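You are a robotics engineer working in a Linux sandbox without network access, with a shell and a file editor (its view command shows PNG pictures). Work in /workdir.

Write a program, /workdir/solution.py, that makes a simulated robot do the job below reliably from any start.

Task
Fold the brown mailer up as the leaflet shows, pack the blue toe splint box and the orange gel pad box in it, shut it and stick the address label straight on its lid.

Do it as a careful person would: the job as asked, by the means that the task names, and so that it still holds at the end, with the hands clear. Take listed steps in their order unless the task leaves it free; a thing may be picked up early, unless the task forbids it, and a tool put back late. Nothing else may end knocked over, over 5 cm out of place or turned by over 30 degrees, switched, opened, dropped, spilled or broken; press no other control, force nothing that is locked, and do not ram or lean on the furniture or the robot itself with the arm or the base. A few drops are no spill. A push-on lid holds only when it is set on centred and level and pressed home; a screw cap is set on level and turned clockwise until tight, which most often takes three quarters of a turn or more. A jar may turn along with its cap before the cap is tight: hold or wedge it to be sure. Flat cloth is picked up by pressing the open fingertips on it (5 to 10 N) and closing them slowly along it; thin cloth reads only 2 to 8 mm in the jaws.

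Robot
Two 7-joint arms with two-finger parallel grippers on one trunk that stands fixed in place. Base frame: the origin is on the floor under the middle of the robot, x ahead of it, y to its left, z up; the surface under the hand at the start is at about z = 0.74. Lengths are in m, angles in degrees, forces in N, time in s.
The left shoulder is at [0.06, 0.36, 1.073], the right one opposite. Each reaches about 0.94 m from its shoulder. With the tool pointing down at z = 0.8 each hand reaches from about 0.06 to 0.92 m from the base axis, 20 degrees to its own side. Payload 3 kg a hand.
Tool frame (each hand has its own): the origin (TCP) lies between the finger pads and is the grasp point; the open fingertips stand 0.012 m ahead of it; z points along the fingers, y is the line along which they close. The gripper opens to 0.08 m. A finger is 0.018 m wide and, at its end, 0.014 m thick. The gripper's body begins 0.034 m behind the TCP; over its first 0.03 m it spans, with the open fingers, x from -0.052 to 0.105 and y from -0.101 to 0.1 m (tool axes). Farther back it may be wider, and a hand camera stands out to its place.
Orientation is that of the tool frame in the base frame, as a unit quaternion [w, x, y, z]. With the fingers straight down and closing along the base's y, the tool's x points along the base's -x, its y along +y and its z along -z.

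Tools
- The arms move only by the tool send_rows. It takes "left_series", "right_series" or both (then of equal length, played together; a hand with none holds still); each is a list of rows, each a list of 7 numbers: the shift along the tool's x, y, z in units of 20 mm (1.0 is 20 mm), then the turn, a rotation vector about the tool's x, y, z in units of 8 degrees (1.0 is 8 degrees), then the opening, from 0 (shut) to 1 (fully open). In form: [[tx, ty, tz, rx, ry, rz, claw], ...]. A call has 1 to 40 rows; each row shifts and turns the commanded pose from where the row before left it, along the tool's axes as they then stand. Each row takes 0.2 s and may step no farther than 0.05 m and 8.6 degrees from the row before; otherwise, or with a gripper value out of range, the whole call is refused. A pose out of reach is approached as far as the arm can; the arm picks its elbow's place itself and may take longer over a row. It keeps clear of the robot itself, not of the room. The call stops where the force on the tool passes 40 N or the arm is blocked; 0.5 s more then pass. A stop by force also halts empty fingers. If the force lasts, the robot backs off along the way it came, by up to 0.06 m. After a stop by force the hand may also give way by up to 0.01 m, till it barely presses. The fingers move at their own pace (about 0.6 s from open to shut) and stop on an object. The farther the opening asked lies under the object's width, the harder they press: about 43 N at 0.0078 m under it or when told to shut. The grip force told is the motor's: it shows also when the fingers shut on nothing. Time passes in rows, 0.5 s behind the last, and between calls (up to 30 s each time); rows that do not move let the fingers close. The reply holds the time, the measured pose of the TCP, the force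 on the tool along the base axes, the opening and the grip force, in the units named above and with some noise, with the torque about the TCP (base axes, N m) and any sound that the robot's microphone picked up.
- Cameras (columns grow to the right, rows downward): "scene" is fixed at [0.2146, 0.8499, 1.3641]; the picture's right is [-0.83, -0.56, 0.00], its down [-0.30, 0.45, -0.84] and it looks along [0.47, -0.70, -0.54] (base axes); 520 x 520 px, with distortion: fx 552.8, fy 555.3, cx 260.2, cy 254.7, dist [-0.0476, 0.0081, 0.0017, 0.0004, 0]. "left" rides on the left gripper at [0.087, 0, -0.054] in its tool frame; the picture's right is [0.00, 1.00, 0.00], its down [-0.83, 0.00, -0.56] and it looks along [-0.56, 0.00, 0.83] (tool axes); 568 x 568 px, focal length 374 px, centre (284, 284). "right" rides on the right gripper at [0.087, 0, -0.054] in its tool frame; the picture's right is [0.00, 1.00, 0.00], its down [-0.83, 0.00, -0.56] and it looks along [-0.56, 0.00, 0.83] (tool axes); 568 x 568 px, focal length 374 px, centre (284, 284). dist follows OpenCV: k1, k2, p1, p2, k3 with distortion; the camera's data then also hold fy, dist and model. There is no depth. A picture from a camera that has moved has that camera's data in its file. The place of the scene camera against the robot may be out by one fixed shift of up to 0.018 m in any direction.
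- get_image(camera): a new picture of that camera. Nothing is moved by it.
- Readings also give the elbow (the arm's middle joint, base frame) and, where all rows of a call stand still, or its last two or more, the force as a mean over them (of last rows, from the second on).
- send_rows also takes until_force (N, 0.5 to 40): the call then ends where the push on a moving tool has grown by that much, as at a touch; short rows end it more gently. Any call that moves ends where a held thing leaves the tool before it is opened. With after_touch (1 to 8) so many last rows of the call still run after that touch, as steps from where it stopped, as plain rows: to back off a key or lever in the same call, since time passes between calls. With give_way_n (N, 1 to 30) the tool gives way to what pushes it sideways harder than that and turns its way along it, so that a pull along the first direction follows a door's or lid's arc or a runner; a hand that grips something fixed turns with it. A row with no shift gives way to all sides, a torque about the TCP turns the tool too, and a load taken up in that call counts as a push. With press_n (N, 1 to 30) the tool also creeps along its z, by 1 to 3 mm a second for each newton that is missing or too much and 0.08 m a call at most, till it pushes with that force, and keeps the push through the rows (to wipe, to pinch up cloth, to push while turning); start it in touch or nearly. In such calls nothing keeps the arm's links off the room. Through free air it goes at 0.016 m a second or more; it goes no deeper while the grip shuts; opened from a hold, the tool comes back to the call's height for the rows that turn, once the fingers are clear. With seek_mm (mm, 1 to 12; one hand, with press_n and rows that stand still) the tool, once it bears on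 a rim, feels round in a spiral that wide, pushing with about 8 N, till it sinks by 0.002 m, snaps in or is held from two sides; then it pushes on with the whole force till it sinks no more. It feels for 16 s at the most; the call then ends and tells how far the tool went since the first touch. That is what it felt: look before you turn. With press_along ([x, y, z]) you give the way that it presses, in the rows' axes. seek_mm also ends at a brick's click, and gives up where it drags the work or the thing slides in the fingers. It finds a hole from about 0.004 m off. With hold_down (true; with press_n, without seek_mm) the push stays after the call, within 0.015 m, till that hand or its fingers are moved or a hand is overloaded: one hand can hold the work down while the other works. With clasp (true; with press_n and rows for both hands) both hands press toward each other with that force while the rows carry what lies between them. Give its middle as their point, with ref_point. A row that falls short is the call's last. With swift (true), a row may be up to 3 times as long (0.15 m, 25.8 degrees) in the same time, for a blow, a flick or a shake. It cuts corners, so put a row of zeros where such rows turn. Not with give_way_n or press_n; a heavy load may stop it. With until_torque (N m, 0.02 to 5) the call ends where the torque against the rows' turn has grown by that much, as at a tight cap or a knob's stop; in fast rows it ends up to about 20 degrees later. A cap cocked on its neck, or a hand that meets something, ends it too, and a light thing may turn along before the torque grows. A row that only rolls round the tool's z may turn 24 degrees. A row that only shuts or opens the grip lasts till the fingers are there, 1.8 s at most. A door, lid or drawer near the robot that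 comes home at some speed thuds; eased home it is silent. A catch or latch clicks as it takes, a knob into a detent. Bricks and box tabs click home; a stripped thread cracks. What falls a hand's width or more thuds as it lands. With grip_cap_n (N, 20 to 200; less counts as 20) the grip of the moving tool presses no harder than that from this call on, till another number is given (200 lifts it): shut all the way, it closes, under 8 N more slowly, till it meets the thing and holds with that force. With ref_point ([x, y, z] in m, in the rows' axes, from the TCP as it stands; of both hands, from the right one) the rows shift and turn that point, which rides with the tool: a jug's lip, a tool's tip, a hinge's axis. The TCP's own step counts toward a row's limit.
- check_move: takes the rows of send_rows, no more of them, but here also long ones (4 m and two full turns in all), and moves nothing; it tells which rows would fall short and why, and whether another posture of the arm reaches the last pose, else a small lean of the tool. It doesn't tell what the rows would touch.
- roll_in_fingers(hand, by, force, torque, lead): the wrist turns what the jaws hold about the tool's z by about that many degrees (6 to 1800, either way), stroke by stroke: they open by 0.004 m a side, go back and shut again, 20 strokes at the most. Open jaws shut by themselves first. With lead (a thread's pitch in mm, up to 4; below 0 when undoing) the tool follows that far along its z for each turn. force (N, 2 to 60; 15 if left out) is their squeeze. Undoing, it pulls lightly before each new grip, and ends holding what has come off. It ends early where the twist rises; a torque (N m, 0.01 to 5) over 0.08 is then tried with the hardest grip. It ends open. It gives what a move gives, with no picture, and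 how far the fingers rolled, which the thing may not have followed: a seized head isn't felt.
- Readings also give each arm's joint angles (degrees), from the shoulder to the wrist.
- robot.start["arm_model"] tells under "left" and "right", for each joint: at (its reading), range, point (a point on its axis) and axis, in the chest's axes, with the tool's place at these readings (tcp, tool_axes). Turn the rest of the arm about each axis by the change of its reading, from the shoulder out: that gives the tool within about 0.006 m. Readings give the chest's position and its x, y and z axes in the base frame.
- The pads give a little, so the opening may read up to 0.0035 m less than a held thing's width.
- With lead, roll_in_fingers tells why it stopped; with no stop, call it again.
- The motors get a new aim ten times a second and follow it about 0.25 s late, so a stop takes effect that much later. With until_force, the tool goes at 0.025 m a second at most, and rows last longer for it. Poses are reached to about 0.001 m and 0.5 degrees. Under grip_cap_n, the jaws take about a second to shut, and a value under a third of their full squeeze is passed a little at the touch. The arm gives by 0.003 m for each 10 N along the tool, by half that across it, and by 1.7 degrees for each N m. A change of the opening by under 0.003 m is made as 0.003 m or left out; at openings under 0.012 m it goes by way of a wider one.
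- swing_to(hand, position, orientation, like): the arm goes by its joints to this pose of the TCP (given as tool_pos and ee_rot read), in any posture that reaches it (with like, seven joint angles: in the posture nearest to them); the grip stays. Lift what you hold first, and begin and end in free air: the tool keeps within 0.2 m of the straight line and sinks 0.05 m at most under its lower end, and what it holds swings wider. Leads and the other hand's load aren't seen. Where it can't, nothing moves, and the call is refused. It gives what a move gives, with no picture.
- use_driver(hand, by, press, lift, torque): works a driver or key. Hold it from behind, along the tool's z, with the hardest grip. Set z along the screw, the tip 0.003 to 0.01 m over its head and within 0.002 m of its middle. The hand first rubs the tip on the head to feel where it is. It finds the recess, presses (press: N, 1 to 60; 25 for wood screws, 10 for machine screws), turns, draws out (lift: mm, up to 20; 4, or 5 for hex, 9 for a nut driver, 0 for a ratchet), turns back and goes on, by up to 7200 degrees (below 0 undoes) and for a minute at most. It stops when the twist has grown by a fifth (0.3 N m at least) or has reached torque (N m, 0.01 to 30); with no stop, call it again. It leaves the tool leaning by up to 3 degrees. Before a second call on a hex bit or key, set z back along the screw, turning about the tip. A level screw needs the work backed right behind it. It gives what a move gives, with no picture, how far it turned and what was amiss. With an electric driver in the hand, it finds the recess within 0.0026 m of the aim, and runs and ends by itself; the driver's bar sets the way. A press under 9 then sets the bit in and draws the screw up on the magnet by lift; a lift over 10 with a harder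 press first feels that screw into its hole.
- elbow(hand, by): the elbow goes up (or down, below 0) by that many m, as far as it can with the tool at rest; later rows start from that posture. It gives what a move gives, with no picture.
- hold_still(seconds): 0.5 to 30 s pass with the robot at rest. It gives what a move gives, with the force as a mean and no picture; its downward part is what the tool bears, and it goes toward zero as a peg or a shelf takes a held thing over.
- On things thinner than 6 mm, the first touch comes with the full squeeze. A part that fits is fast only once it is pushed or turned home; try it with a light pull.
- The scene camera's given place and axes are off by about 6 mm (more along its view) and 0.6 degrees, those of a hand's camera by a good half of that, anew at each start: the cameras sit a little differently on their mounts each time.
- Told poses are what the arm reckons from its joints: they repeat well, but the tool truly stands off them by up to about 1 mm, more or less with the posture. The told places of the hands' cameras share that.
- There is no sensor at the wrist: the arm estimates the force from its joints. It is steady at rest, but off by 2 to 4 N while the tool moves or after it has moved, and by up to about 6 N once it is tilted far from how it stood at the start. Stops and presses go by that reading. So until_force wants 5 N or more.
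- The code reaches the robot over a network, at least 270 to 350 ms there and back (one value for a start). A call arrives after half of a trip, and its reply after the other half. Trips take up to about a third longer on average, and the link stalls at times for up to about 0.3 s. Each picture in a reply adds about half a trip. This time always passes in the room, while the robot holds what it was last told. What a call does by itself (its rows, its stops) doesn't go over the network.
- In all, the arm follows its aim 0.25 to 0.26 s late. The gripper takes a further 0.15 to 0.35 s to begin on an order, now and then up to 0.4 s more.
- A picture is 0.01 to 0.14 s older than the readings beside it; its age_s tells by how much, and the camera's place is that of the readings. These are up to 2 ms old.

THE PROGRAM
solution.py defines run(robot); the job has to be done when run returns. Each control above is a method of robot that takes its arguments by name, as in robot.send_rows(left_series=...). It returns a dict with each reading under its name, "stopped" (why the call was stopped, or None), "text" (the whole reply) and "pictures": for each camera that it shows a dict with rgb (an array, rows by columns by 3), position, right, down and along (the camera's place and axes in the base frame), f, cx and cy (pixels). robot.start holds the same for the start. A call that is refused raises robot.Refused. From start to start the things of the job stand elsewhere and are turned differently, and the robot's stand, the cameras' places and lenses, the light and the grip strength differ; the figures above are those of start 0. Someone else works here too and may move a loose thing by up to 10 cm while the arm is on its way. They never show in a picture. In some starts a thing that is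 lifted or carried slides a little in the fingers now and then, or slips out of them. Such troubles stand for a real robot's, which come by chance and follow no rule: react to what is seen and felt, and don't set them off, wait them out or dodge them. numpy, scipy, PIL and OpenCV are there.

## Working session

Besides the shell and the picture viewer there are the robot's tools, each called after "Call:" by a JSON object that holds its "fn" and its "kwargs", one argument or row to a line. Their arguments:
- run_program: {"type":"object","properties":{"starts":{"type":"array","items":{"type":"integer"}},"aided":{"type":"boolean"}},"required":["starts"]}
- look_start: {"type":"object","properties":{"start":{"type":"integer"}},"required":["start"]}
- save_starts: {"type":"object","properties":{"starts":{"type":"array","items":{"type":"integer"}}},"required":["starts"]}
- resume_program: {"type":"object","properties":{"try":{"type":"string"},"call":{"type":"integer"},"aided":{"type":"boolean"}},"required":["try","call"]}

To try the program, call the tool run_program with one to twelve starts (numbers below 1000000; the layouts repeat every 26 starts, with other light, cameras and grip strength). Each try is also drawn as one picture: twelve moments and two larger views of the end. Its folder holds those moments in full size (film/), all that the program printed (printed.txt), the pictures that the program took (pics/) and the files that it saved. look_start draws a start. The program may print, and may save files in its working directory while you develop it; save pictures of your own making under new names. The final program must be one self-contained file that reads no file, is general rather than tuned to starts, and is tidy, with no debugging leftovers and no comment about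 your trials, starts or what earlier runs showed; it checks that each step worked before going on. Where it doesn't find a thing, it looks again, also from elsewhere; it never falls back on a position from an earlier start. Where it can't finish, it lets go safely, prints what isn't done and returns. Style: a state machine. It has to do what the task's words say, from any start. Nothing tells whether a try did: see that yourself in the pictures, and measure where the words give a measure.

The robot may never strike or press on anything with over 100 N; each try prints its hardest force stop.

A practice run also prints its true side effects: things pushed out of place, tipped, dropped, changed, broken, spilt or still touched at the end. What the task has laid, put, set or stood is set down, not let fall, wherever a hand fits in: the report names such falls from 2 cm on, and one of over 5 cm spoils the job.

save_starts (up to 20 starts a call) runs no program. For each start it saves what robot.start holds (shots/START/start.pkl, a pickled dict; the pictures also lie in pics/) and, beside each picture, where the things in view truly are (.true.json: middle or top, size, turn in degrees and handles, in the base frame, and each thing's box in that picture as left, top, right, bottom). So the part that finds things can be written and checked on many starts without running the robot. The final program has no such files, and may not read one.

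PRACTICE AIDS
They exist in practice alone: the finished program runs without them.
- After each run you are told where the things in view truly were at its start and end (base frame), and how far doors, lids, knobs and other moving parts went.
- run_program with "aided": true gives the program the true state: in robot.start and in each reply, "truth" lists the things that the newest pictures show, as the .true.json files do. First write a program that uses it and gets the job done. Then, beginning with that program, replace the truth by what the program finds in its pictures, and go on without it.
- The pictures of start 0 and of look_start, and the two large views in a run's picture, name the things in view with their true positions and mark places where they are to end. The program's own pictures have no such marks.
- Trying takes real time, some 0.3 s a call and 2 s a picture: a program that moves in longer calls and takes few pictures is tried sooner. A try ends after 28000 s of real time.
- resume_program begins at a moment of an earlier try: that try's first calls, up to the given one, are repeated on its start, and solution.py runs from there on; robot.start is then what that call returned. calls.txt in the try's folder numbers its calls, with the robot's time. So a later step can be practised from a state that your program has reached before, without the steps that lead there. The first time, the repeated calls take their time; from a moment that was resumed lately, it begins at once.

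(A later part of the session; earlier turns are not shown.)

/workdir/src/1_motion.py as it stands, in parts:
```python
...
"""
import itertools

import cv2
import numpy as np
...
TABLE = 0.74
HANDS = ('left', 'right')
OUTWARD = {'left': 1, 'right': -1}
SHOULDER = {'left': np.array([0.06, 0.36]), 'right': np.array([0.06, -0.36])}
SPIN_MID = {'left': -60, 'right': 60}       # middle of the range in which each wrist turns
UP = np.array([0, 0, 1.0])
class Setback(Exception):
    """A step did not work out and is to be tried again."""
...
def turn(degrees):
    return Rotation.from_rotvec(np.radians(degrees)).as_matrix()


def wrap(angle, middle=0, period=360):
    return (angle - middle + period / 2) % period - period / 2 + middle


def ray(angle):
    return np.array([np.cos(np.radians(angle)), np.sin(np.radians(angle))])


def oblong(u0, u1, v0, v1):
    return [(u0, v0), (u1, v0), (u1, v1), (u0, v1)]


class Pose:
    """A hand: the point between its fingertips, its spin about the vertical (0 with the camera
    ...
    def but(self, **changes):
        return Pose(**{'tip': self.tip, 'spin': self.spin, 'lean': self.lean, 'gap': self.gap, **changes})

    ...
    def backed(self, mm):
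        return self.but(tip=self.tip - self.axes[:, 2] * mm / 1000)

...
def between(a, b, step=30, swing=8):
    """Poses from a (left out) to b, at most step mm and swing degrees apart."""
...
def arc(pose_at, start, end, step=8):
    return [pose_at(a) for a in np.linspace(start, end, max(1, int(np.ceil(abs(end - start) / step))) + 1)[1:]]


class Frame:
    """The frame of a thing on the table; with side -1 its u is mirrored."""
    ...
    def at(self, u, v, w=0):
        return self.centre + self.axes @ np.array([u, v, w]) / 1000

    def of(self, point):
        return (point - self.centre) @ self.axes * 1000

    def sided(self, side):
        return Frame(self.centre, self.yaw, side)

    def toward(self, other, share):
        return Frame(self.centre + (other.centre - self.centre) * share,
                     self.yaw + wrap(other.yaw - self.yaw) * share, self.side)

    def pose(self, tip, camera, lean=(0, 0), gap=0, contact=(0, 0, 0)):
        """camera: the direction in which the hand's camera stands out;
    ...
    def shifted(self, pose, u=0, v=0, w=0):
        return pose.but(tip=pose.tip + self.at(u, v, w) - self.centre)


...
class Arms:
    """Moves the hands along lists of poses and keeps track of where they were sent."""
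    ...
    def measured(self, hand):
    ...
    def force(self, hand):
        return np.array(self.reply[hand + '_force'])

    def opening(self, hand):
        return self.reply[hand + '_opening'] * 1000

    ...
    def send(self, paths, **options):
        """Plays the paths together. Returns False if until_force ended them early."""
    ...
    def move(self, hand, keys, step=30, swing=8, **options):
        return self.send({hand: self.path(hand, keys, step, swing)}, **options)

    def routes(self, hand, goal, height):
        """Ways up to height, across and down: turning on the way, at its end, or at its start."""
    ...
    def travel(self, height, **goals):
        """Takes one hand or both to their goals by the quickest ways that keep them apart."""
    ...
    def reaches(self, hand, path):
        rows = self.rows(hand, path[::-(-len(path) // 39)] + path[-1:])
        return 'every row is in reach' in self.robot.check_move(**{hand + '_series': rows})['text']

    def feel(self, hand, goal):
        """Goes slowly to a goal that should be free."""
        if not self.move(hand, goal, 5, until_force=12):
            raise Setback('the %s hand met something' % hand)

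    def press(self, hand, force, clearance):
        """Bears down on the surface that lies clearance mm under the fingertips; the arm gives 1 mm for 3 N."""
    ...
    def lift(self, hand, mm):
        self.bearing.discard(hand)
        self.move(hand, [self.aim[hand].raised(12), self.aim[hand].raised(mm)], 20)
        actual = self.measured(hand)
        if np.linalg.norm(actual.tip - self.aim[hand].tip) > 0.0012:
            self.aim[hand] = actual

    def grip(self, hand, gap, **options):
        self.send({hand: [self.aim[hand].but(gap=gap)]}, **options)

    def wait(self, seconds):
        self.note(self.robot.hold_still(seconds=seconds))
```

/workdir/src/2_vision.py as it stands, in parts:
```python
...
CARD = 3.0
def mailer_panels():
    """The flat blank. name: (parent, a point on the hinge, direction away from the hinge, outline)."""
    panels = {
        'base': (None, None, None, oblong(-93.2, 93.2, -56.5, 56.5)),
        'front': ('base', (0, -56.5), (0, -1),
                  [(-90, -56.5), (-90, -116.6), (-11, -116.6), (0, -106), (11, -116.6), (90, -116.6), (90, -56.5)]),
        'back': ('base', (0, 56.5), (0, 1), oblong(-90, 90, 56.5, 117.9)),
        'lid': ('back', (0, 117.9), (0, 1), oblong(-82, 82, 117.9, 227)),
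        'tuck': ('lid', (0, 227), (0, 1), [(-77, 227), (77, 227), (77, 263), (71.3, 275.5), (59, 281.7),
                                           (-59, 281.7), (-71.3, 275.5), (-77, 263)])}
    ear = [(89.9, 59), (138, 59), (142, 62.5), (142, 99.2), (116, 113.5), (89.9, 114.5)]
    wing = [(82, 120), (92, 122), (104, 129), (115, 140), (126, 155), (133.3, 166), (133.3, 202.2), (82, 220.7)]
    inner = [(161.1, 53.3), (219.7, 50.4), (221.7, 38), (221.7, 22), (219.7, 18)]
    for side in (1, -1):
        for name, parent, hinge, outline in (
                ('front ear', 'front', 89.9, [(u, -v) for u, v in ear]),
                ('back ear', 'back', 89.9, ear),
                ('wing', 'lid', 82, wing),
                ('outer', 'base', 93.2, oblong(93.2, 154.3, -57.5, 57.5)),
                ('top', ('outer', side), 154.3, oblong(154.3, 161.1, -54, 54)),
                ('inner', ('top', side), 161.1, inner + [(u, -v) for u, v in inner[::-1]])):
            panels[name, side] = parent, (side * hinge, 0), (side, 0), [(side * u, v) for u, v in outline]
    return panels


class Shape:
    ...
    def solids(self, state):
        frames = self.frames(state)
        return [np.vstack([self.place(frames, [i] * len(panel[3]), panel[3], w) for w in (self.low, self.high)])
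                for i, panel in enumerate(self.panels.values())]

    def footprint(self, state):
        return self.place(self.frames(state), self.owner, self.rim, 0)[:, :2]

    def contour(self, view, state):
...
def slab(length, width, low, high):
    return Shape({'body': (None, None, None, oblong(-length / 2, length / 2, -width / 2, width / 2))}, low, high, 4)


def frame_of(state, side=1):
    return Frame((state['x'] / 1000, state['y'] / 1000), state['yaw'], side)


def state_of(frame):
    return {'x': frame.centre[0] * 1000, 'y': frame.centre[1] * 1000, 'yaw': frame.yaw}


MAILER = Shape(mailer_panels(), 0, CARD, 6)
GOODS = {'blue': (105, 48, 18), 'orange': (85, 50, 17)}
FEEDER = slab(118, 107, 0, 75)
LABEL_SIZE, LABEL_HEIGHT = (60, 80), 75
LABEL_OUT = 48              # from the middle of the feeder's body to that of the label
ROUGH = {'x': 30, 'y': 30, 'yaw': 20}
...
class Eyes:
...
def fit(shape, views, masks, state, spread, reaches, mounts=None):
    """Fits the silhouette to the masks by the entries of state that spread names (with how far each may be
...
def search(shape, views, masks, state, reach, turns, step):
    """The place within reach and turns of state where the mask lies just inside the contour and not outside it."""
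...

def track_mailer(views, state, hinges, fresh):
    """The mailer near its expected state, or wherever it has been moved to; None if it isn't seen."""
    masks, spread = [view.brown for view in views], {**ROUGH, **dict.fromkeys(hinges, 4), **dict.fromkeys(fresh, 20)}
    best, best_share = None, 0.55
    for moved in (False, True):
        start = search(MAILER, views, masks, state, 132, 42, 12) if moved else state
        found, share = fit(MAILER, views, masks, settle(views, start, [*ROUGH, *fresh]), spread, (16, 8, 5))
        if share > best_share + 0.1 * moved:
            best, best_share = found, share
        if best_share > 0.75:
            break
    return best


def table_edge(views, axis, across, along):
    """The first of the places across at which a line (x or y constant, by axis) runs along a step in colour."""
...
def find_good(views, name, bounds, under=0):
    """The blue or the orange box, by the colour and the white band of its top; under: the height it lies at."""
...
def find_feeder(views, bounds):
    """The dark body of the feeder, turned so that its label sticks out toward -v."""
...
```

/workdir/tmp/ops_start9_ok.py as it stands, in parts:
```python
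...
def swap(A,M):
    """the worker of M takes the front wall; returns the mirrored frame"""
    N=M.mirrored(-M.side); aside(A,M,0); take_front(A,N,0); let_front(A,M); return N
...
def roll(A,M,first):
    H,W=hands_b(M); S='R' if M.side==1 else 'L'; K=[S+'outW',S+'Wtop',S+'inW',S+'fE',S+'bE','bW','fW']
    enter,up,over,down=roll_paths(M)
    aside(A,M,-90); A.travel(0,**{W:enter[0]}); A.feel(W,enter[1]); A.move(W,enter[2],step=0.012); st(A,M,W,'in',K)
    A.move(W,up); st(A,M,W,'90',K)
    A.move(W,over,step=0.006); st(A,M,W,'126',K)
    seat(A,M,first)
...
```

```bash
cd /workdir && for r in 038 042 051 052 054 059 060 061 062 063; do d=$(ls -d runs/${r}_* | head -1); echo "=== $d"; ls $d | tr '\n' ' '; [ -f $d/solution.py ] && cat $d/solution.py | cut -c1-260; done 2>&1 | head -150
```

```text
=== runs/038_start9
calls.txt film film.png log.txt pics printed.txt solution.py import sys; sys.path.insert(0,'/workdir')
from ops import *
def run(robot):
    A=Arms(robot); edge=0.40
    A.travel(left=Pose([0.42,0.45,0.95],-60))
    drag(A,'right',(0.55,0.08),0); A.travel(right=Pose([0.45,-0.3,0.95],60))
    drag(A,'left',(edge+0.155,0.08),90)
    wing(A,locate(A,1)); wing(A,locate(A,-1))
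    A.travel(120,right=Pose([0.45,-0.3,0.95],60))
    drag(A,'left',(edge+0.032,0.08),0)
    A.travel(150,left=Pose([0.42,0.42,0.9],-90))
    tuck(A,locate(A)); back_wall(A,locate(A)); front_wall(A,locate(A))
=== runs/042_start9
calls.txt film film.png log.txt printed.txt solution.py import sys; sys.path.insert(0,'/workdir')
from ops import *
def run(robot):
    A=Arms(robot); M=locate(A,-1)
    M=swap(A,M); st(A,M,'left','swapped',['fW','bW']); ears(A,M); roll(A,M); M=swap(A,M); roll(A,M); let_front(A,M)
=== runs/051_start9
calls.txt film film.png log.txt printed.txt solution.py import sys; sys.path.insert(0,'/workdir')
from ops import *
def run(robot):
    A=Arms(robot); M=locate(A,1)
    seat(A,M); log(A.heard); M=swap(A,M); roll(A,M); let_front(A,M); aside(A,M.mirrored(1),-90); A.pic('scene','end')
=== runs/052_start9
calls.txt end.pkl end.png film film.png log.txt pics printed.txt solution.py import sys; sys.path.insert(0,'/workdir')
from ops import *
def run(robot):
    A=Arms(robot); M=locate(A,-1); A.aim['right']=hold_pose(M).but(spin=wrap(hold_pose(M).spin,A.aim['right'].spin)) if 0 else A.aim['right']
    roll(A,M); let_front(A,M); aside(A,M.mirrored(1),-90); A.pic('scene','end')
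=== runs/054_start9
box.pkl box.png calls.txt film film.png log.txt packed.pkl packed.png pics printed.txt solution.py import sys; sys.path.insert(0,'/workdir')
from ops import *
def run(robot):
    A=Arms(robot); M=locate(A,-1)
    seat(A,M,False); aside(A,M,-90)
    N=Frame((0.49,0.06),-90,-1); slide(A,M,N); let_front(A,N); aside(A,N.mirrored(1),-90); A.pic('scene','box')
    M=locate(A,1); log(M.c,M.yaw)
    pack(A,M,'blue toe splint box',27); pack(A,M,'orange gel pad box',31); A.pic('scene','packed')
=== runs/059_start9
calls.txt closed.pkl closed.png film film.png log.txt pics printed.txt slid.pkl slid.png solution.py import sys; sys.path.insert(0,'/workdir')
from ops import *
def run(robot):
    A=Arms(robot); M=locate(A,-1); log(M.c,M.yaw)
    N=Frame((0.525,0.10),0,-1); q=straddle(N,*RAISE[0])
    A.travel(100,left=q.but(tip=q.tip+N.R@[0,0.14,0.0]))
    aside(A,M.mirrored(1),0); take_front(A,M,0); slide(A,M,N); let_front(A,N); A.pic('scene','slid'); M=locate(A,-1); log(M.c,M.yaw)
    take_side(A,M)
    close(A,M); A.pic('scene','closed')
=== runs/060_start9
calls.txt closed.pkl closed.png closedl.pkl closedl.png film film.png log.txt pics printed.txt solution.py import sys; sys.path.insert(0,'/workdir')
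from ops import *
def run(robot):
    A=Arms(robot); M=locate(A,-1); log(M.c,M.yaw)
    close(A,M); A.pic('scene','closed'); A.pic('left','closedl')
=== runs/061_start9
calls.txt f0.pkl f0.png f1.pkl f1.png f2.pkl f2.png f3.pkl f3.png f4.pkl f4.png film film.png log.txt pics printed.txt solution.py import sys; sys.path.insert(0,'/workdir')
from ops import *
from lib import look_pose
def run(robot):
    A=Arms(robot)
    F=Frame((0.755,-0.172),-58)
    log(F.of(np.array([0.719,-0.194,0.815])))
    A.travel(200,right=F.pose((0,-60,170),-90,(0,0),80)); A.pic('right','f0')
    A.travel(0,right=F.pose((0,-90,110),-90,(0,-25),80)); A.pic('right','f1')
    A.travel(0,right=F.pose((0,-120,75),-90,(0,-40),80)); A.pic('right','f2')
    A.travel(130,right=F.pose((-70,-65,130),180,(0,0),80)); A.pic('right','f3')
    A.travel(0,right=F.pose((-110,-65,85),180,(-35,0),80)); A.pic('right','f4')
=== runs/062_start9
calls.txt film film.png log.txt pics printed.txt solution.py import sys; sys.path.insert(0,'/workdir')
from ops import *
def run(robot):
    A=Arms(robot); h='right'
    A.travel(250,left=Pose((0.5,0.42,1.0),0,gap=76),right=Pose((0.55,-0.25,0.99),0,gap=30))
    L=[(.759,-.125,-103),(.719,-.194,-58),(.515,-.281,-116),(.662,-.206,-68),(.742,-.239,-105),(.692,-.341,-65),(.557,-.299,-86),(.747,-.354,-60),(.65,-.421,-107),(.567,-.317,-54),(.516,-.268,-118),(.601,-.273,-103),(.50,-.3,-90)]
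    first=True
    for x,y,yaw in L:
        o=[]
        for side in (1,-1):
          for cam in (0,180):
            path=[]; 
            for k in range(7):
                F=Frame((x,y),yaw+side*(90-15*k)); q=F.pose((0,-30,130),cam,(0,-58),30); q=q.but(spin=wrap(q.spin,path[-1].spin if path else 60)); path.append(q)
            path=between(A.aim[h],path[0].but(lean=(0,0)),0.1,30)+between(path[0].but(lean=(0,0)),path[0],0.1,20)+path[1:]+[path[-1].but(up=-0.055)]
            try: r=robot.check_move(right_series=A.rows(h,path)); t=r['text']
            except robot.Refused as e: t='REF '+str(e)
            o.append(t[:150].replace('\n',' ')+' /%d'%len(path))
        log((x,y,yaw)); [log('    ',k) for k in o]
=== runs/063_start9
calls.txt film film.png log.txt pics printed.txt solution.py import sys; sys.path.insert(0,'/workdir')
from ops import *
def run(robot):
    A=Arms(robot); h='right'; c=(.719,-.194); yaw=-58; F=Frame(c,yaw)
    A.travel(200,left=F.pose((-130,-20,130),180,(-35,0),80),right=Pose((0.55,-0.25,0.99),0,gap=30))
    P=lambda v,w,d=0,gap=30,lean=60: Frame(c,yaw+d).pose((0,v,w),180,(0,-lean),gap)
    A.travel(150,right=P(-70,150,90)); A.move(h,[P(-70,150,d) for d in range(75,-1,-15)])
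    def obs(n):
        st(A,F,h,n); A.pic('left',n+'l'); A.pic('right',n+'r'); log(tr(A.seen,'address label'))
    A.move(h,P(-60,85),step=0.012); A.feel(h,P(-27,78)); obs('a')
    A.grip(h,0); A.stay(h,0.6); obs('b')
    A.move(h,P(-29,90,gap=0),step=0.003); obs('c')
    A.move(h,P(-33,110,gap=0),step=0.003); obs('d')
    A.move(h,P(-40,150,gap=0),step=0.005); obs('e')
    A.grip(h,30); A.stay(h,1); obs('f')
```

```bash
cd /workdir && cat runs/038_start9/log.txt | cut -c1-200 | head -90; echo; cat runs/064_start9/solution.py runs/065_start9/solution.py; tail -30 runs/065_start9/log.txt | cut -c1-200
```

```text
drag 2.3 [ 14. -82.   0.] 81.0
  F [-2.2 -4.  16.2]
drag 22.2 [-2.  7.  0.] 3.0
  F [-2.5 -7.  19.2]
  sync right [-1.1  0.5  0.7]
drag 30.4 [-2.  0.  0.] 0.0
drag 34.1 [3. 0. 0.] 90.0
  F [ 7.7  0.9 20. ]
drag 54.1 [-23.  -3.   0.] 2.0
  F [ 7.4  2.2 15.9]
drag 64.9 [-6.  0.  0.] -1.0
  F [ 4.5  1.5 19.6]
drag 71.8 [-3.  1.  0.] 0.0
hold r 78.1 [-29.7 112.2   5. ] c [-30.  113.   -3.7] F [-1.8  5.1 20.3] g 0.0436 M[0.558,0.079,0.742] y90 t0 Llidwing=0 lid=0 Rlidwing=0 tuck=-0
under l 81.8 [137.  192.6 -15.5] c [133.  192.  -16.1] F [ 6.5 -1.3  2.4] g 0.0 M[0.559,0.079,0.742] y90 t0 Llidwing=0.1 lid=0 Rlidwing=1.3 tuck=-0
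40 l 84.0 [124.6 193.   24.3] c [124.1 192.   24.2] F [ 2.3 -2.5  1.4] g 0.0 M[0.559,0.079,0.742] y90 t0 Llidwing=0.1 lid=0 Rlidwing=44.8 tuck=-0
deep l 87.7 [ 55.9 192.9  21.9] c [ 54.5 192.   21.8] F [ 2.  -0.3  3.2] g 0.0 M[0.559,0.079,0.742] y90 t0 Llidwing=0.1 lid=-0 Rlidwing=147.6 tuck=-0
    r 87.7 [-29.8 111.8   5. ] c [-30.  113.   -3.7] F [-2.6  5.3 22.8] g 0.0436 M[0.559,0.079,0.742] y90 t0
off l 96.6 [113.8 192.8  34.1] c [113.  192.   34.2] F [-0.2 -1.   1.3] g 0.0 M[0.559,0.079,0.742] y90 t0 Llidwing=0.1 lid=0 Rlidwing=86 tuck=-0
  sync right [ 0.1  0.3 -1.2]
hold l 103.5 [-30.4 113.4   4.9] c [-30.  113.   -2.4] F [-2.   4.9 24.5] g 0.0436 M[0.558,0.079,0.742] y90 t0 Llidwing=0.1 lid=0 Rlidwing=86 tuck=-0
under r 107.1 [135.7 191.8 -16.3] c [133.  192.  -16.1] F [ 5.8 -0.5 -2.2] g 0.0 M[0.559,0.079,0.742] y90 t0 Llidwing=0 lid=0 Rlidwing=86 tuck=-0
40 r 109.3 [124.8 191.4  24.6] c [124.1 192.   24.2] F [ 0.9 -0.2 -2.2] g 0.0 M[0.559,0.079,0.742] y90 t0 Llidwing=43.6 lid=0 Rlidwing=86 tuck=-0
deep r 113.3 [ 55.2 191.9  21.7] c [ 54.5 192.   21.8] F [ 0.6 -0.2  1.4] g 0.0 M[0.559,0.079,0.742] y90 t0 Llidwing=147 lid=-0 Rlidwing=86 tuck=-0
    l 113.3 [-30.6 112.9   4.9] c [-30.  113.   -2.4] F [-2.   3.6 24.1] g 0.0436 M[0.559,0.079,0.742] y90 t0
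off r 122.2 [113.6 191.9  34. ] c [113.  192.   34.2] F [-1.9  0.5 -1. ] g 0.0 M[0.559,0.079,0.742] y90 t0 Llidwing=85.9 lid=0 Rlidwing=86 tuck=-0
  sync left [-0.8  1.3 -0.2]
drag 127.3 [-127.    1.    0.] -90.0
  F [ 6.   4.1 17.3]
drag 149.8 [-8. -6.  0.] -2.0
  F [ 2.6  6.8 16.7]
drag 156.7 [-2. -1.  0.] 1.0
hold r 168.7 [-20.8 144.8   6.1] c [-20.  144.   -5.2] F [ 3.3 -5.  21.1] g 0.0499 M[0.435,0.081,0.742] y-1 t0
40 l 174.5 [ 54.2 269.5  23.8] c [ 51.5 269.8  24.8] F [2.1 4.5 1.2] g 0.0 M[0.436,0.081,0.742] y-2 t0 Llidwing=85.8 lid=0 Rlidwing=85.9 tuck=46.8
deep l 178.3 [ 33.2 194.7  14.8] c [ 32.  194.3  14.2] F [1.  3.5 5.9] g 0.0 M[0.437,0.081,0.742] y-2 t0 Llidwing=85.8 lid=0 Rlidwing=85.9 tuck=163.1
    r 178.3 [-25.  144.4   6.5] c [-20.  144.   -5.2] F [-2.7 -4.  18.9] g 0.0497 M[0.437,0.081,0.742] y-2 t0
off l 192.6 [ 39.9 257.4  34.3] c [ 38.5 258.5  35.1] F [-1.9  0.1  2.3] g 0.0 M[0.437,0.081,0.742] y-2 t0 Llidwing=85.8 lid=0 Rlidwing=85.9 tuck=97.9
pinched l 203.5 [  1.6 228.1  20.1] c [  0.  227.7  20.5] F [-2.5  4.3  1.8] g 0.0029 M[0.436,0.081,0.741] y-2 t0 bW=0 lid=-0 RbE=0.1 tuck=88.6
up l 209.2 [  0.5  73.7 189.7] c [ -0.   73.7 190.6] F [-0.3  1.6 -2.4] g 0.0029 M[0.436,0.082,0.742] y-1 t0 bW=79.1 lid=7.4 RbE=0.1 tuck=5.9
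    r 209.2 [-26.3 -20.9   6.3] c [-25. -22.  -3.] F [ 2.8 -1.  19.7] g 0.0799 M[0.436,0.082,0.742] y-1 t0
waited r 212.0 [-26.3 -20.7   6.3] c [-25. -22.  -3.] F [ 3.  -1.1 20.4] g 0.0799 M[0.436,0.082,0.742] y-1 t0
down l 216.9 [  1.3 228.4  80.1] c [ -0.  228.2  79.2] F [-2.7  1.   4.1] g 0.0029 M[0.436,0.082,0.741] y-2 t0 bW=23.8 lid=-2 RbE=0.1 tuck=24
    r 216.9 [-26.5 -20.8   6.2] c [-25. -22.  -3.] F [ 3.  -1.5 21. ] g 0.0799 M[0.436,0.082,0.741] y-2 t0
push l 218.0 [  0.3 227.4  78.2] c [  0.  220.8  76.2] F [-0.6 16.   9. ] g 0.0029 M[0.437,0.08,0.741] y-2 t0 bW=23.6 lid=-2.9 RbE=0.1 tuck=26.5
    r 218.0 [-27.1 -22.2   6. ] c [-25. -22.  -3.] F [ 1.6 -5.3 20.6] g 0.0801 M[0.437,0.08,0.741] y-2 t0
push l 219.0 [  0.1 225.9  77.8] c [  0.  217.1  74.7] F [ 0.2 20.1 10.1] g 0.0029 M[0.437,0.079,0.741] y-2 t0 bW=24.4 lid=-4.6 RbE=0.1 tuck=27.9
    r 219.0 [-27.4 -23.8   5.9] c [-25. -22.  -3.] F [ 1.7 -8.8 21.2] g 0.0801 M[0.437,0.079,0.741] y-2 t0
push l 220.1 [ -0.1 219.4  75.6] c [ -0.  213.4  73.2] F [-2.5 11.6  6.5] g 0.0029 M[0.437,0.078,0.741] y-2 t0 bW=42.3 lid=-32 RbE=0.1 tuck=37.2
    r 220.1 [-27.7 -25.1   6. ] c [-25. -22.  -3.] F [  2.1 -10.4  21.5] g 0.0801 M[0.437,0.078,0.741] y-2 t0
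90 l 223.9 [  0.5 163.  128.7] c [  0.  161.9 126.9] F [-2.5  6.   6.5] g 0.0029 M[0.437,0.078,0.741] y-1 t0 bW=85.6 lid=-59.1 RbE=0.1 tuck=44
    r 223.9 [-27.6 -24.2   5.8] c [-25. -22.  -3.] F [ 1.5 -8.9 21.3] g 0.0801 M[0.437,0.078,0.741] y-1 t0
145 l 227.6 [ -0.5  92.9 134.8] c [ -0.   90.  132.4] F [-1.4  6.4 10.9] g 0.0029 M[0.437,0.078,0.741] y-1 t0 bW=140.2 lid=-95.3 RbE=-9.7 tuck=20.4
    r 227.6 [-27.6 -23.9   5.8] c [-25. -22.  -3.] F [ 0.9 -8.3 20.6] g 0.0801 M[0.437,0.078,0.741] y-1 t0
155 l 228.8 [ -0.7  88.7 127.4] c [  0.   84.7 123.1] F [ 1.8 11.4 15.8] g 0.0029 M[0.437,0.079,0.741] y-1 t0 bW=148.1 LbE=-28.8 lid=-103.8 RbE=-28.8 tuck=21.7
    r 228.8 [-27.6 -23.9   5.8] c [-25. -22.  -3.] F [ 1.2 -8.5 21.3] g 0.0801 M[0.437,0.079,0.741] y-1 t0
held l 249.7 [ -0.3  86.6 125.4] c [  0.   84.7 123.1] F [-2.5  5.   9.7] g 0.0029 M[0.437,0.079,0.741] y-1 t0 bW=151 LbE=-45.1 lid=-105.6 RbE=-45.1 tuck=19.9
back l 253.8 [  1.1 159.4 131.8] c [ -0.  159.8 131. ] F [-3.6 -1.1  3.2] g 0.0029 M[0.437,0.08,0.741] y-1 t0 bW=87 lid=-58.9 RbE=-24.1 tuck=49.8
    r 253.8 [-27.5 -22.6   5.9] c [-25. -22.  -3.] F [ 0.6 -4.7 20.2] g 0.0801 M[0.437,0.08,0.741] y-1 t0
free l 257.6 [  1.7 170.7 179.3] c [ -0.  170.2 179.9] F [-1.5  0.9  1.9] g 0.0359 M[0.437,0.08,0.741] y-1 t0 bW=83.3 lid=-57.2 RbE=-24.1 tuck=48.8
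F out r 261.4 [  71.3 -135.3  111.9] c [  72.  -135.2  112.2] F [ 1.  -0.3 -0.1] g 0.0 M[0.437,0.08,0.741] y-1 t0 bW=83.2 fW=0.6 LfE=0
over l 265.9 [-58.1   3.8  11.2] c [-58.   4.  12.] F [-0.8  1.   1.7] g 0.0799 M[0.437,0.08,0.741] y-1 t0 bW=83.2 fW=0.6 LfE=0 RfE=0
hold l 267.4 [-58.3   3.9   3.4] c [-58.   4.  -2.] F [ 2.9  3.1 17.8] g 0.0799 M[0.437,0.08,0.741] y-1 t0 bW=83.1 fW=0.6 LfE=0 RfE=0
40 r 273.4 [  71.1 -102.7   26.8] c [  72.  -102.    26.7] F [ 0.3 -3.1 -2.8] g 0.0 M[0.439,0.083,0.741] y-3 t0 bW=82.4 fW=39.4 LfE=0 RfE=0
90 r 275.7 [ 71.  -65.8  44.4] c [ 72.  -64.9  43.7] F [ 1.2 -3.  -1.2] g 0.0 M[0.439,0.083,0.741] y-3 t0 bW=82.4 fW=82.5 LfE=0 RfE=0
    l 275.7 [-59.6   4.6   3.1] c [-58.   4.  -2.] F [-0.7  5.6 15.8] g 0.0799 M[0.439,0.083,0.741] y-3 t0
132 r 277.8 [ 71.1 -32.5  33.8] c [ 72.  -32.2  32.2] F [-0.8 -0.6  2.3] g 0.0 M[0.439,0.083,0.741] y-3 t0 bW=82.4 fW=125 LfE=0 RfE=0
    l 277.8 [-59.6   4.6   3.1] c [-58.   4.  -2.] F [-0.4  4.9 16.1] g 0.0799 M[0.439,0.083,0.741] y-3 t0
139 r 278.8 [ 70.6 -28.3  30.4] c [ 72.  -27.9  28.1] F [ 0.2 -0.1  3.3] g 0.0 M[0.439,0.083,0.741] y-3 t0 bW=82.4 fW=132 LfE=0 RfE=0
    l 278.8 [-59.6   4.6   3.1] c [-58.   4.  -2.] F [-0.5  4.9 16.3] g 0.0799 M[0.439,0.083,0.741] y-3 t0
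held r 307.7 [ 70.7 -28.5  30.1] c [ 72.  -27.9  28.1] F [ 0.2 -0.2  2.4] g 0.0 M[0.439,0.083,0.741] y-3 t0 bW=82.4 fW=132.6 LfE=0 RfE=0
off r 310.4 [ 71.5 -82.1  41.4] c [ 72.  -81.6  40.8] F [ 0.9  0.2 -0.9] g 0.0 M[0.439,0.083,0.741] y-3 t0 bW=82.4 fW=78.8 LfE=0 RfE=0
free l 312.7 [-57.7   4.4  73. ] c [-58.   4.  73.] F [-1.2  0.4  1.6] g 0.0799 M[0.439,0.083,0.741] y-3 t0 bW=82.3 fW=78.8 LfE=0 RfE=0

import sys; sys.path.insert(0,'/workdir')
from ops import *
def run(robot):
    A=Arms(robot); h='right'; c=(.719,-.194); yaw=-58; F=Frame(c,yaw)
    A.travel(200,left=Pose((0.55,0.35,0.99),0,gap=80),right=Pose((0.55,-0.25,0.99),0,gap=30))
    P=lambda v,w,d=0,gap=30,lean=60: Frame(c,yaw+d).pose((0,v,w),0,(0,-lean),gap)
    A.travel(150,right=P(-70,150,-90,lean=0)); A.move(h,[P(-70,150,d) for d in range(-90,1,15)]); A.travel(150,left=F.pose((-150,-20,105),180,(-40,0),80))
    def obs(n):
        st(A,F,h,n); A.pic('left',n+'l'); A.pic('right',n+'r'); log(tr(A.seen,'address label'))
    A.move(h,P(-60,85),step=0.012); A.feel(h,P(-27,78)); obs('a')
    A.grip(h,0); A.stay(h,0.6); obs('b')
    A.move(h,P(-29,90,gap=0),step=0.003); obs('c')
    A.move(h,P(-33,110,gap=0),step=0.003); obs('d')
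    A.move(h,P(-40,150,gap=0),step=0.005); obs('e')
    A.grip(h,30); A.stay(h,1); obs('f')
import sys; sys.path.insert(0,'/workdir')
from ops import *
def run(robot):
    A=Arms(robot); M=locate(A,1); log(M.c,M.yaw)
    A.travel(200,left=Pose((0.55,0.35,0.94),-90,gap=0))
    take_label(A,Frame((.719,-.194),-58)); stick_label(A,M)
pinch r 733.9 [ -0.8 -28.5  84. ] c [ -0. -28.  84.] F [-1.9 -1.7 -1.1] g 0.0004 M[0.524,0.098,0.741] y0 t0
got r 743.4 [ -0.2 -70.5 150.3] c [  0. -70. 150.] F [-1.  -1.5  1. ] g 0.0004 M[0.524,0.098,0.741] y0 t0
a r 752.8 [ -1.4 -11.8 107.8] c [  0. -12. 108.] F [ 0.3 -0.6 -1.3] g 0.0004 M[0.524,0.098,0.741] y0 t0 lid=91.2
    [ 0. 11. 92.] 0.0 35 [0.81, 0.854]
b r 755.1 [ -1.6 -11.6  99. ] c [  0. -12.  99.] F [-0.4 -0.5 -1.5] g 0.0004 M[0.524,0.098,0.741] y0 t0 lid=91.2
    [ 0. 12. 85.] 0.0 32 [0.804, 0.846]
c r 758.0 [ -1.5 -19.1  78.9] c [  0.  -19.5  79. ] F [-1.4  0.2 -2.4] g 0.0004 M[0.524,0.098,0.741] y0 t0 lid=91.2
    [ 0.  9. 75.] 0.0 14 [0.804, 0.826]
d l 762.7 [-0.1 21.5 67.5] c [ 0.  21.8 63.8] F [-0.2  1.7 11.3] g 0.0 M[0.524,0.098,0.741] y0 t0 lid=91.2
    [ 0.  8. 74.] 0.0 21 [0.802, 0.826]
e r 765.1 [ -1.3 -13.5  89.6] c [  0.  -13.5  89.4] F [-1.6  0.1 -2.1] g 0.0244 M[0.524,0.098,0.741] y0 t0 lid=91.2
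    [ 0.  8. 74.] 0.0 21 [0.802, 0.826]
f r 766.9 [ -1.4 -18.7  89.9] c [  0.  -19.   89.4] F [-1.2  0.4 -1.7] g 0.0244 M[0.524,0.098,0.741] y0 t0 lid=91.2
    [ 0.  8. 73.] 0.0 17 [0.802, 0.824]
g r 768.9 [ -1.5 -24.9  89.3] c [  0.  -25.   89.4] F [-0.8  1.2 -1.7] g 0.0244 M[0.524,0.098,0.741] y0 t0 lid=91.2
    [ 0.  7. 71.] 0.0 14 [0.802, 0.82]
h r 771.3 [ -1.8 -39.   89.9] c [  0.  -39.   89.4] F [-1.   0.6 -0.9] g 0.0244 M[0.524,0.098,0.741] y0 t0 lid=91.2
    [ 0.  5. 64.] 0.0 3 [0.802, 0.805]
i l 775.0 [-0.1 22.1 78. ] c [ 0.  21.8 78.8] F [ 0.7 -0.5  2.1] g 0.0 M[0.524,0.098,0.741] y0 t0 lid=91.3
    [ 0.  5. 62.] 0.0 2 [0.8, 0.804]
36 l 777.8 [ 0.2 27.6 67.8] c [ 0.  27.8 62.8] F [ 1.7  0.4 15.9] g 0.0 M[0.524,0.098,0.741] y0 t0
24 l 781.6 [ 0.  15.8 67.4] c [ 0.  15.8 62.8] F [-0.4  0.3 15.4] g 0.0 M[0.524,0.098,0.741] y0 t0
  sync left [-0.4  0.1 -1.8]
12 l 786.5 [-0.   3.1 66.6] c [ 0.   3.8 60.8] F [-1.7  1.6 14.8] g 0.0 M[0.524,0.097,0.741] y0 t0
0 l 791.5 [ 0.3 -8.7 66.1] c [ 0.  -8.2 61.4] F [-0.6  1.2 12.6] g 0.0 M[0.524,0.097,0.741] y0 t0
-12 l 796.4 [  0.2 -20.6  65.6] c [  0.  -20.2  60.1] F [-1.2  2.3 14.1] g 0.0 M[0.524,0.097,0.741] y0 t0
-24 l 801.2 [  0.6 -32.7  65. ] c [  0.  -32.2  60.7] F [ 0.6  1.1 12.5] g 0.0 M[0.524,0.097,0.741] y0 t0
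-34 l 806.2 [  0.4 -42.7  64.6] c [  0.  -42.2  59.8] F [-1.   2.9 12. ] g 0.0 M[0.524,0.097,0.741] y0 t0
j l 809.2 [ -0.1 -29.3 150.4] c [  0. -29. 150.] F [ 1.8 -0.2 -0.4] g 0.0 M[0.524,0.097,0.741] y0 t0 lid=91.2
    [ 0.  4. 62.] 0.0 2 [0.8, 0.804]
```

View /workdir/runs/060_start9/film.png

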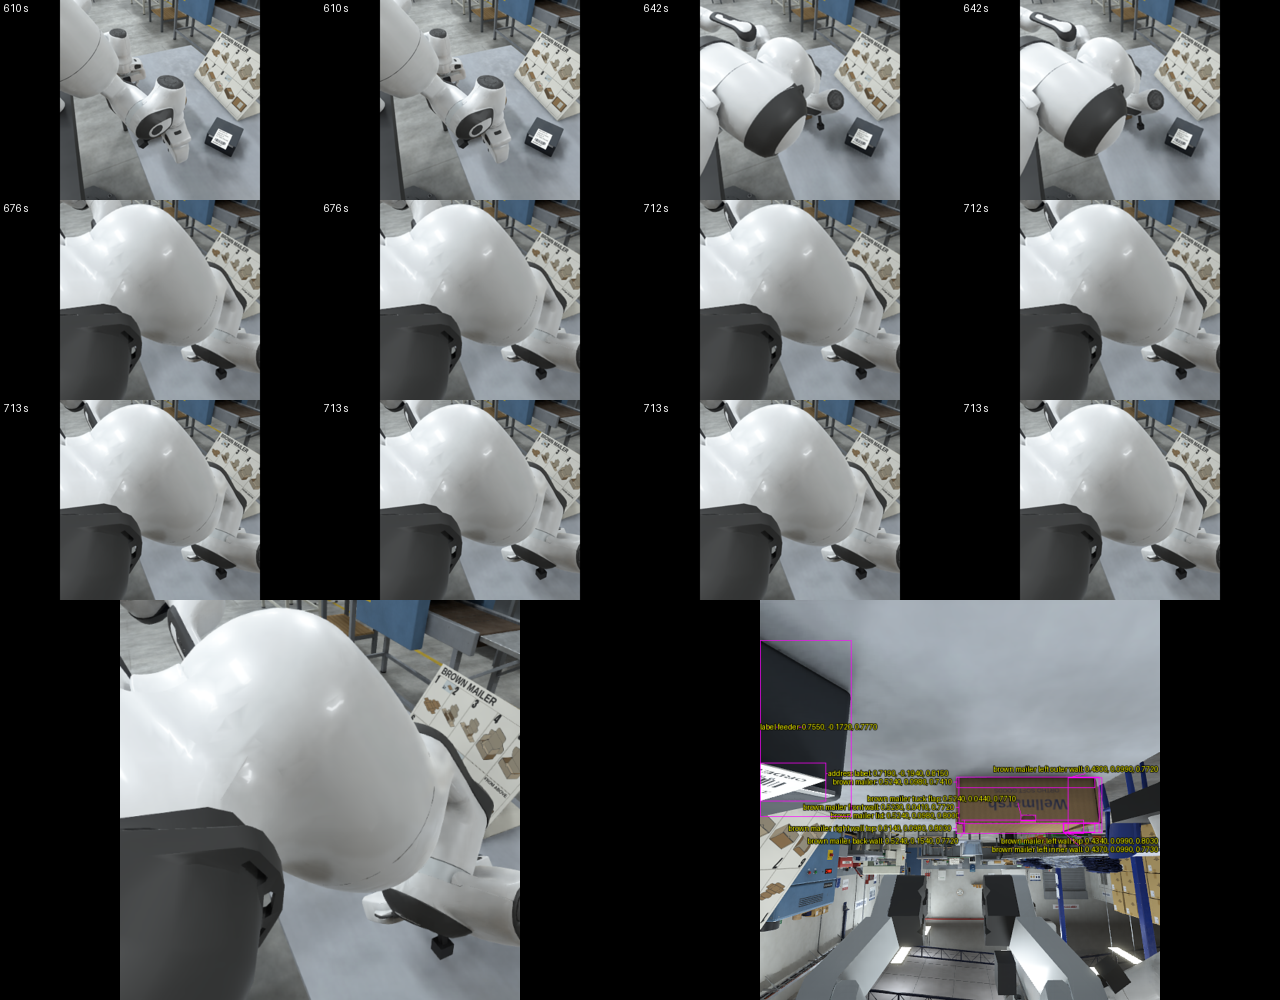

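```bash
cd /workdir && python3 - <<'E'
import re
s=open('src/1_motion.py').read()
s=s.replace('''    def toward(self, other, share):
        return Frame(self.centre + (other.centre - self.centre) * share,
                     self.yaw + wrap(other.yaw - self.yaw) * share, self.side)

''','')
s=s.replace('import itertools\n','import itertools\nfrom enum import Enum\n')
open('src/1_motion.py','w').write(s)
E
cat > src/3_plan.py <<'E'


# ---------------------------------------------------------------- room on the table

PIVOT = 50                  # v of the middle of the flat blank
# Seen from the point of the front edge at which the mailer is worked on (mm):
FEEDER_BAN = [(0, -385), (45, -385), (60, -300), (170, -300), (250, -255), (290, -150), (300, 0), (0, 0)]
GOODS_BAN = [(-50, 350), (0, 350), (140, 335), (330, 235), (420, 100), (420, -400), (-50, -400)]


def clearance(state, size, points):
    """How far (mm) the points are from an oblong thing."""
    beyond = abs(frame_of(state).of(points)[..., :2]) - np.array(size[:2]) / 2
    return np.linalg.norm(np.maximum(beyond, 0), axis=-1) + np.minimum(beyond.max(-1), 0)


def border(state, size):
    frame, corners = frame_of(state), np.array(oblong(-0.5, 0.5, -0.5, 0.5)) * size[:2]
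    return np.array([frame.at(*(a + (b - a) * k)) for a, b in zip(corners, np.roll(corners, 1, 0)) for k in (0, 0.5)])


def depth_in(polygon, origin, points):
    """How deep (mm) the points reach into a polygon that is given from origin."""
    return max(cv2.pointPolygonTest(np.float32(polygon), point, True)
               for point in ((points[:, :2] - origin) * 1000).tolist())


def glide(start, goal, step, swing, pivot=0):
    """Frames from start to goal, at most step mm and swing degrees apart, turning about (0, pivot)."""
    a, b = start.at(0, pivot)[:2], goal.at(0, pivot)[:2]
    count = 2 + int(max(np.linalg.norm(b - a) * 1000 / step, abs(goal.yaw - start.yaw) / swing))
    return [Frame(point - pivot / 1000 * ray(yaw + 90), yaw, start.side)
            for point, yaw in zip(np.linspace(a, b, count), np.linspace(start.yaw, goal.yaw, count))]


class Table:
    """The table's edges, the things on it and the lane (a y) in which the mailer is worked on."""

    def __init__(self, edge, left):
        self.edge, self.left = edge, left
        self.bounds = edge, edge + 0.55, -0.7, left
        self.things = {}
        self.lane = None

    def others(self, name=None):
        return [(state, GOODS.get(other, FEEDER_SIZE)) for other, state in self.things.items() if other != name]

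    def choose_lane(self):
        feeder = border(state_of(Frame(frame_of(self.things['feeder']).at(0, -15), self.things['feeder']['yaw'])),
                        (FEEDER_SIZE[0], FEEDER_SIZE[1] + 30))
        self.lane = min(np.arange(0.1, 0.245, 0.01), key=lambda y: max(0, depth_in(FEEDER_BAN, (self.edge, y), feeder)))

    def station(self, depth, yaw, side=1):
        return Frame((self.edge + depth / 1000, self.lane), yaw, side)

    def in_the_way(self, name, state):
        return depth_in(GOODS_BAN, (self.edge, self.lane), border(state, GOODS[name]))

    def parking(self, name, mailer):
        """The nearest place for a box that leaves the mailer room to turn."""
        own, blank = self.things[name], MAILER.footprint(mailer)

        def cost(state):
            rim = border(state, GOODS[name])
            reach = np.linalg.norm(frame_of(state).centre[:2] - SHOULDER['left']) * 1000
            faults = [self.in_the_way(name, state) + 10, 30 - clearance(state, GOODS[name], blank).min(),
                      25 - (rim[:, 0].min() - self.edge) * 1000, 25 - (self.left - rim[:, 1].max()) * 1000,
                      (rim[:, 0].max() - self.edge) * 1000 - 420, 370 - reach, reach - 720]
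            faults += [60 - clearance(other, size, rim).min() for other, size in self.others(name)]
            return 30 * np.maximum(faults, 0).sum() + np.hypot(state['x'] - own['x'], state['y'] - own['y'])
        return min(({'x': x, 'y': y, 'yaw': yaw} for yaw in (own['yaw'], 0)
                    for x in self.edge * 1000 + np.arange(55, 400, 20)
                    for y in np.arange(self.left * 1000 - 55, self.lane * 1000 + 150, -20)), key=cost)

    def drag_risk(self, frames, rim):
        """How much a drag along these frames crowds the other things, and the best hand and u to press at."""
        points = np.array([frame.centre + rim @ frame.axes.T / 1000 for frame in frames])
        faults = [25 - clearance(state, size, points).min(1) for state, size in self.others()]
        faults += [(points[..., 0].max(1) - self.edge) * 1000 - 400,
                   [25 - (frame.at(0, PIVOT)[0] - self.edge) * 1000 for frame in frames]]
        grips = []
        for u, hand in itertools.product((0, 124, -124), HANDS):
            spots = np.array([frame.at(u, 0) for frame in frames])
            reach = np.linalg.norm(spots[:, :2] - SHOULDER[hand], axis=1) * 1000
            awkward = [62 - (spots[:, 0] - self.edge) * 1000, 330 - reach, reach - 760,
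                       80 - clearance(self.things['feeder'], FEEDER_SIZE, spots) + 45]
            grips.append((np.maximum(awkward, 0).sum() + abs(u) / 1000 + reach.max() / 5000, hand, u))
        risk, hand, u = min(grips)
        return np.maximum(faults, 0).sum() + risk, hand, u

    def plan_drag(self, mailer, goal):
        """The first leg of the cheapest way to the goal, directly or by way of a turning place: its end, hand and u."""
        start = frame_of(mailer)
        rim = start.of(MAILER.footprint(mailer))[::3]

        def leg(a, b):
            frames = glide(a, b, 20, 6, PIVOT)
            risk, hand, u = self.drag_risk(frames, rim)
            return 10 + len(frames) + risk, b, hand, u
        ends = [Frame(goal.centre, start.yaw + wrap(goal.yaw - start.yaw, middle)) for middle in (-180, 180)]
        plans = [leg(start, end) for end in ends]
        if min(plan[0] - abs(plan[1].yaw - start.yaw) / 6 for plan in plans) > 25:
            for end, share, depth, aside in itertools.product(ends, (0, 0.3, 0.7, 1), (100, 145, 190), (-60, 0, 60)):
                yaw = start.yaw + (end.yaw - start.yaw) * share
                via = Frame(self.station(depth, 0).at(0, aside)[:2] - PIVOT / 1000 * ray(yaw + 90), yaw)
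                cost, *first = leg(start, via)
                plans.append((cost + leg(via, end)[0], *first))
        return min(plans, key=lambda plan: plan[0])[1:]


# ---------------------------------------------------------------- poses of the hands at the work

TIP_EDGE = (-9, 0, 0)       # the edge of the shut fingertips that faces away from the camera
BACK_SPAN, LID_SPAN = 61.4, 109.1
BACK_HINGE, LID_HINGE = np.array([56.5, 1.5]), np.array([57.3, 62.9])       # (v, w), the latter on the raised wall

# Paths of the shut fingers (u, v, w) that sweep an ear into the box.
EAR_SWEEPS = {'front ear': [(132, -90, 30), (141, -61, 29), (139, -45, 28), (127, -31, 26),
                            (112, -22, 25), (95, -18, 25), (82, -23, 25), (73, -28, 25)],
              'back ear': [(144, 108, 22), (136, 84, 22), (135, 58, 22), (128, 38, 22),
                           (111, 25, 22), (92, 22, 22), (82, 27, 22), (76, 34, 22)]}


def hands_of(frame):
    """The hand that holds the mailer and the one that works at its +u end, with the front wall toward the robot."""
    return HANDS[::frame.side]


def flap_pose(frame, hinge, out, angle, radius, lean=25):
    """The shut fingers against the underside of a flap that points from hinge (u, v) toward out when it is flat."""
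    reach, rise = radius * ray(angle) + CARD / 2 * ray(angle - 90)
    return frame.pose((*(hinge + reach * ray(out)), CARD / 2 + rise), out, lean * ray(out), 0, TIP_EDGE)


def tuck_pinch(frame, end, slope, gap=0):
    """The pinch on the tuck flap, which rises at slope from the lid's end (v, w from the foot of the back wall)."""
    return frame.pose((0, *(BACK_HINGE + end + 19 * ray(slope))), 0, (0, 90 - slope), gap)


def front_pinch(frame, gap=0):
    return frame.pose((-60, -58.8, 32), 180, (-22, -4), gap)


def side_pinch(frame, gap=0):
    return frame.pose((-89.8, -29, 47), -90, (0, -42), gap)


def roll_paths(frame):
    """Poses that get under a side flap, raise it and tip its inner wall over with the back of a finger,
    and draw that wall down into the box with a finger's pad."""
    def back(u, v, w):
        gap, lean, twist = (np.interp(w, (10, 70), ends) for ends in ((20, 50), (28, 35), (-16, 0)))
        return frame.pose((u, v, w), twist - 90, lean * ray(twist), gap, (0, gap / 2 + 14.5, 0))

    def raised(angle):
        reach, rise = np.interp(angle, (50, 90), (117, 108)) * ray(angle) + CARD / 2 * ray(angle - 90)
        return back(93.2 + reach, np.interp(angle, (25, 75), (-45, -8)), CARD / 2 + rise)
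    under = [back(234, -45, 20), back(234, -45, -12), back(213, -45, -12)]
    over = [back(94.7 + reach, -8, 62.6 + rise) for reach, rise in (46 * ray(angle) for angle in (102, 114, 126))]
    down = [frame.pose((u, -6, w), -90, (lean, 0), gap, (0, gap / 2, 0)) for u, w, lean, gap in (
        (64, 90, 33, 48), (61, 78, 28, 48), (59, 66, 22, 47), (58, 53, 14, 46), (60, 42, 7, 43), (66, 33, 2, 38),
        (73, 28, 0, 34))]
    return under, arc(raised, -6, 90, 6), over, down


def wall_pose(frame, u, w, gap=34):
    """The fingers astride a side wall, the pad of the inner one at u."""
    return frame.pose((u + gap / 2, -2, w), -90, gap=gap)


def lid_pose(frame, slope, lean, gap):
    """One finger on the outside of the lid, which stands at slope (0 open, 180 shut), and the other ahead of it."""
    rear = LID_HINGE + 66 * ray(slope) + CARD / 2 * ray(slope - 90)
    return frame.pose((10, *(rear + gap / 2 * ray(180 - lean))), 0, (0, lean), gap)


def straddle_pose(frame, slope, bend):
    """One finger on the lid and the other on the tuck flap, which they keep bent."""
    rear = 66 * ray(slope) + CARD / 2 * ray(slope - 90)
    front = LID_SPAN * ray(slope) + 34 * ray(slope + bend) + CARD / 2 * ray(slope + bend - 90)
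    lean = min(58, wrap(180 - np.degrees(np.arctan2(*(front - rear)[::-1]))))
    gap = min(68, np.linalg.norm(front - rear))
    return frame.pose((10, *(LID_HINGE + front - gap / 2 * ray(180 - lean))), 0, (0, lean), gap)


def grasp_pose(state, gap):
    pose = frame_of(state).pose((0, 0, 9), 180, gap=gap)
    return pose.but(spin=wrap(pose.spin, -45, 180))


def tab_pose(frame, v, w, camera, gap=0, swing=0, lean=60):
    """The hand leaning toward -v, with the tip of its lower finger at (0, v, w)."""
    return Frame(frame.at(0, v), frame.yaw + swing).pose((0, *((0, w) + gap / 2 * ray(lean))), camera, (0, -lean), gap)


def lookout(hand, spot, away=0.22):
    """A pose from which the hand's camera looks across spot from its own side."""
    return Pose((np.clip(spot[0], 0.48, 0.62), spot[1] + OUTWARD[hand] * away, TABLE + 0.27), -90 * OUTWARD[hand], gap=80)


def overhead(spot, height, back=0.0, spin=0):
    """A pose above spot, drawn back toward the side of the camera."""
    return Pose((*(spot[:2] - back * ray(spin)), TABLE + height / 1000), spin, gap=80)
E
cat > src/4_job.py <<'E'


# ---------------------------------------------------------------- the job

class State(Enum):
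    SURVEY = 'find the things'
    CLEAR = 'move the two boxes out of the way'
    WINGS = 'crease the wings of the lid'
    TUCK = 'crease the tuck flap'
    BACK_WALL = 'raise the back wall'
    FRONT_WALL = 'raise the front wall'
    LEFT_EARS = 'fold the left ears in'
    RIGHT_EARS = 'fold the right ears in'
    RIGHT_WALL = 'roll the right wall in'
    LEFT_WALL = 'roll the left wall in'
    PACK_BLUE = 'pack the toe splint box'
    PACK_ORANGE = 'pack the gel pad box'
    SHUT = 'shut the lid'
    LABEL = 'stick the label on'
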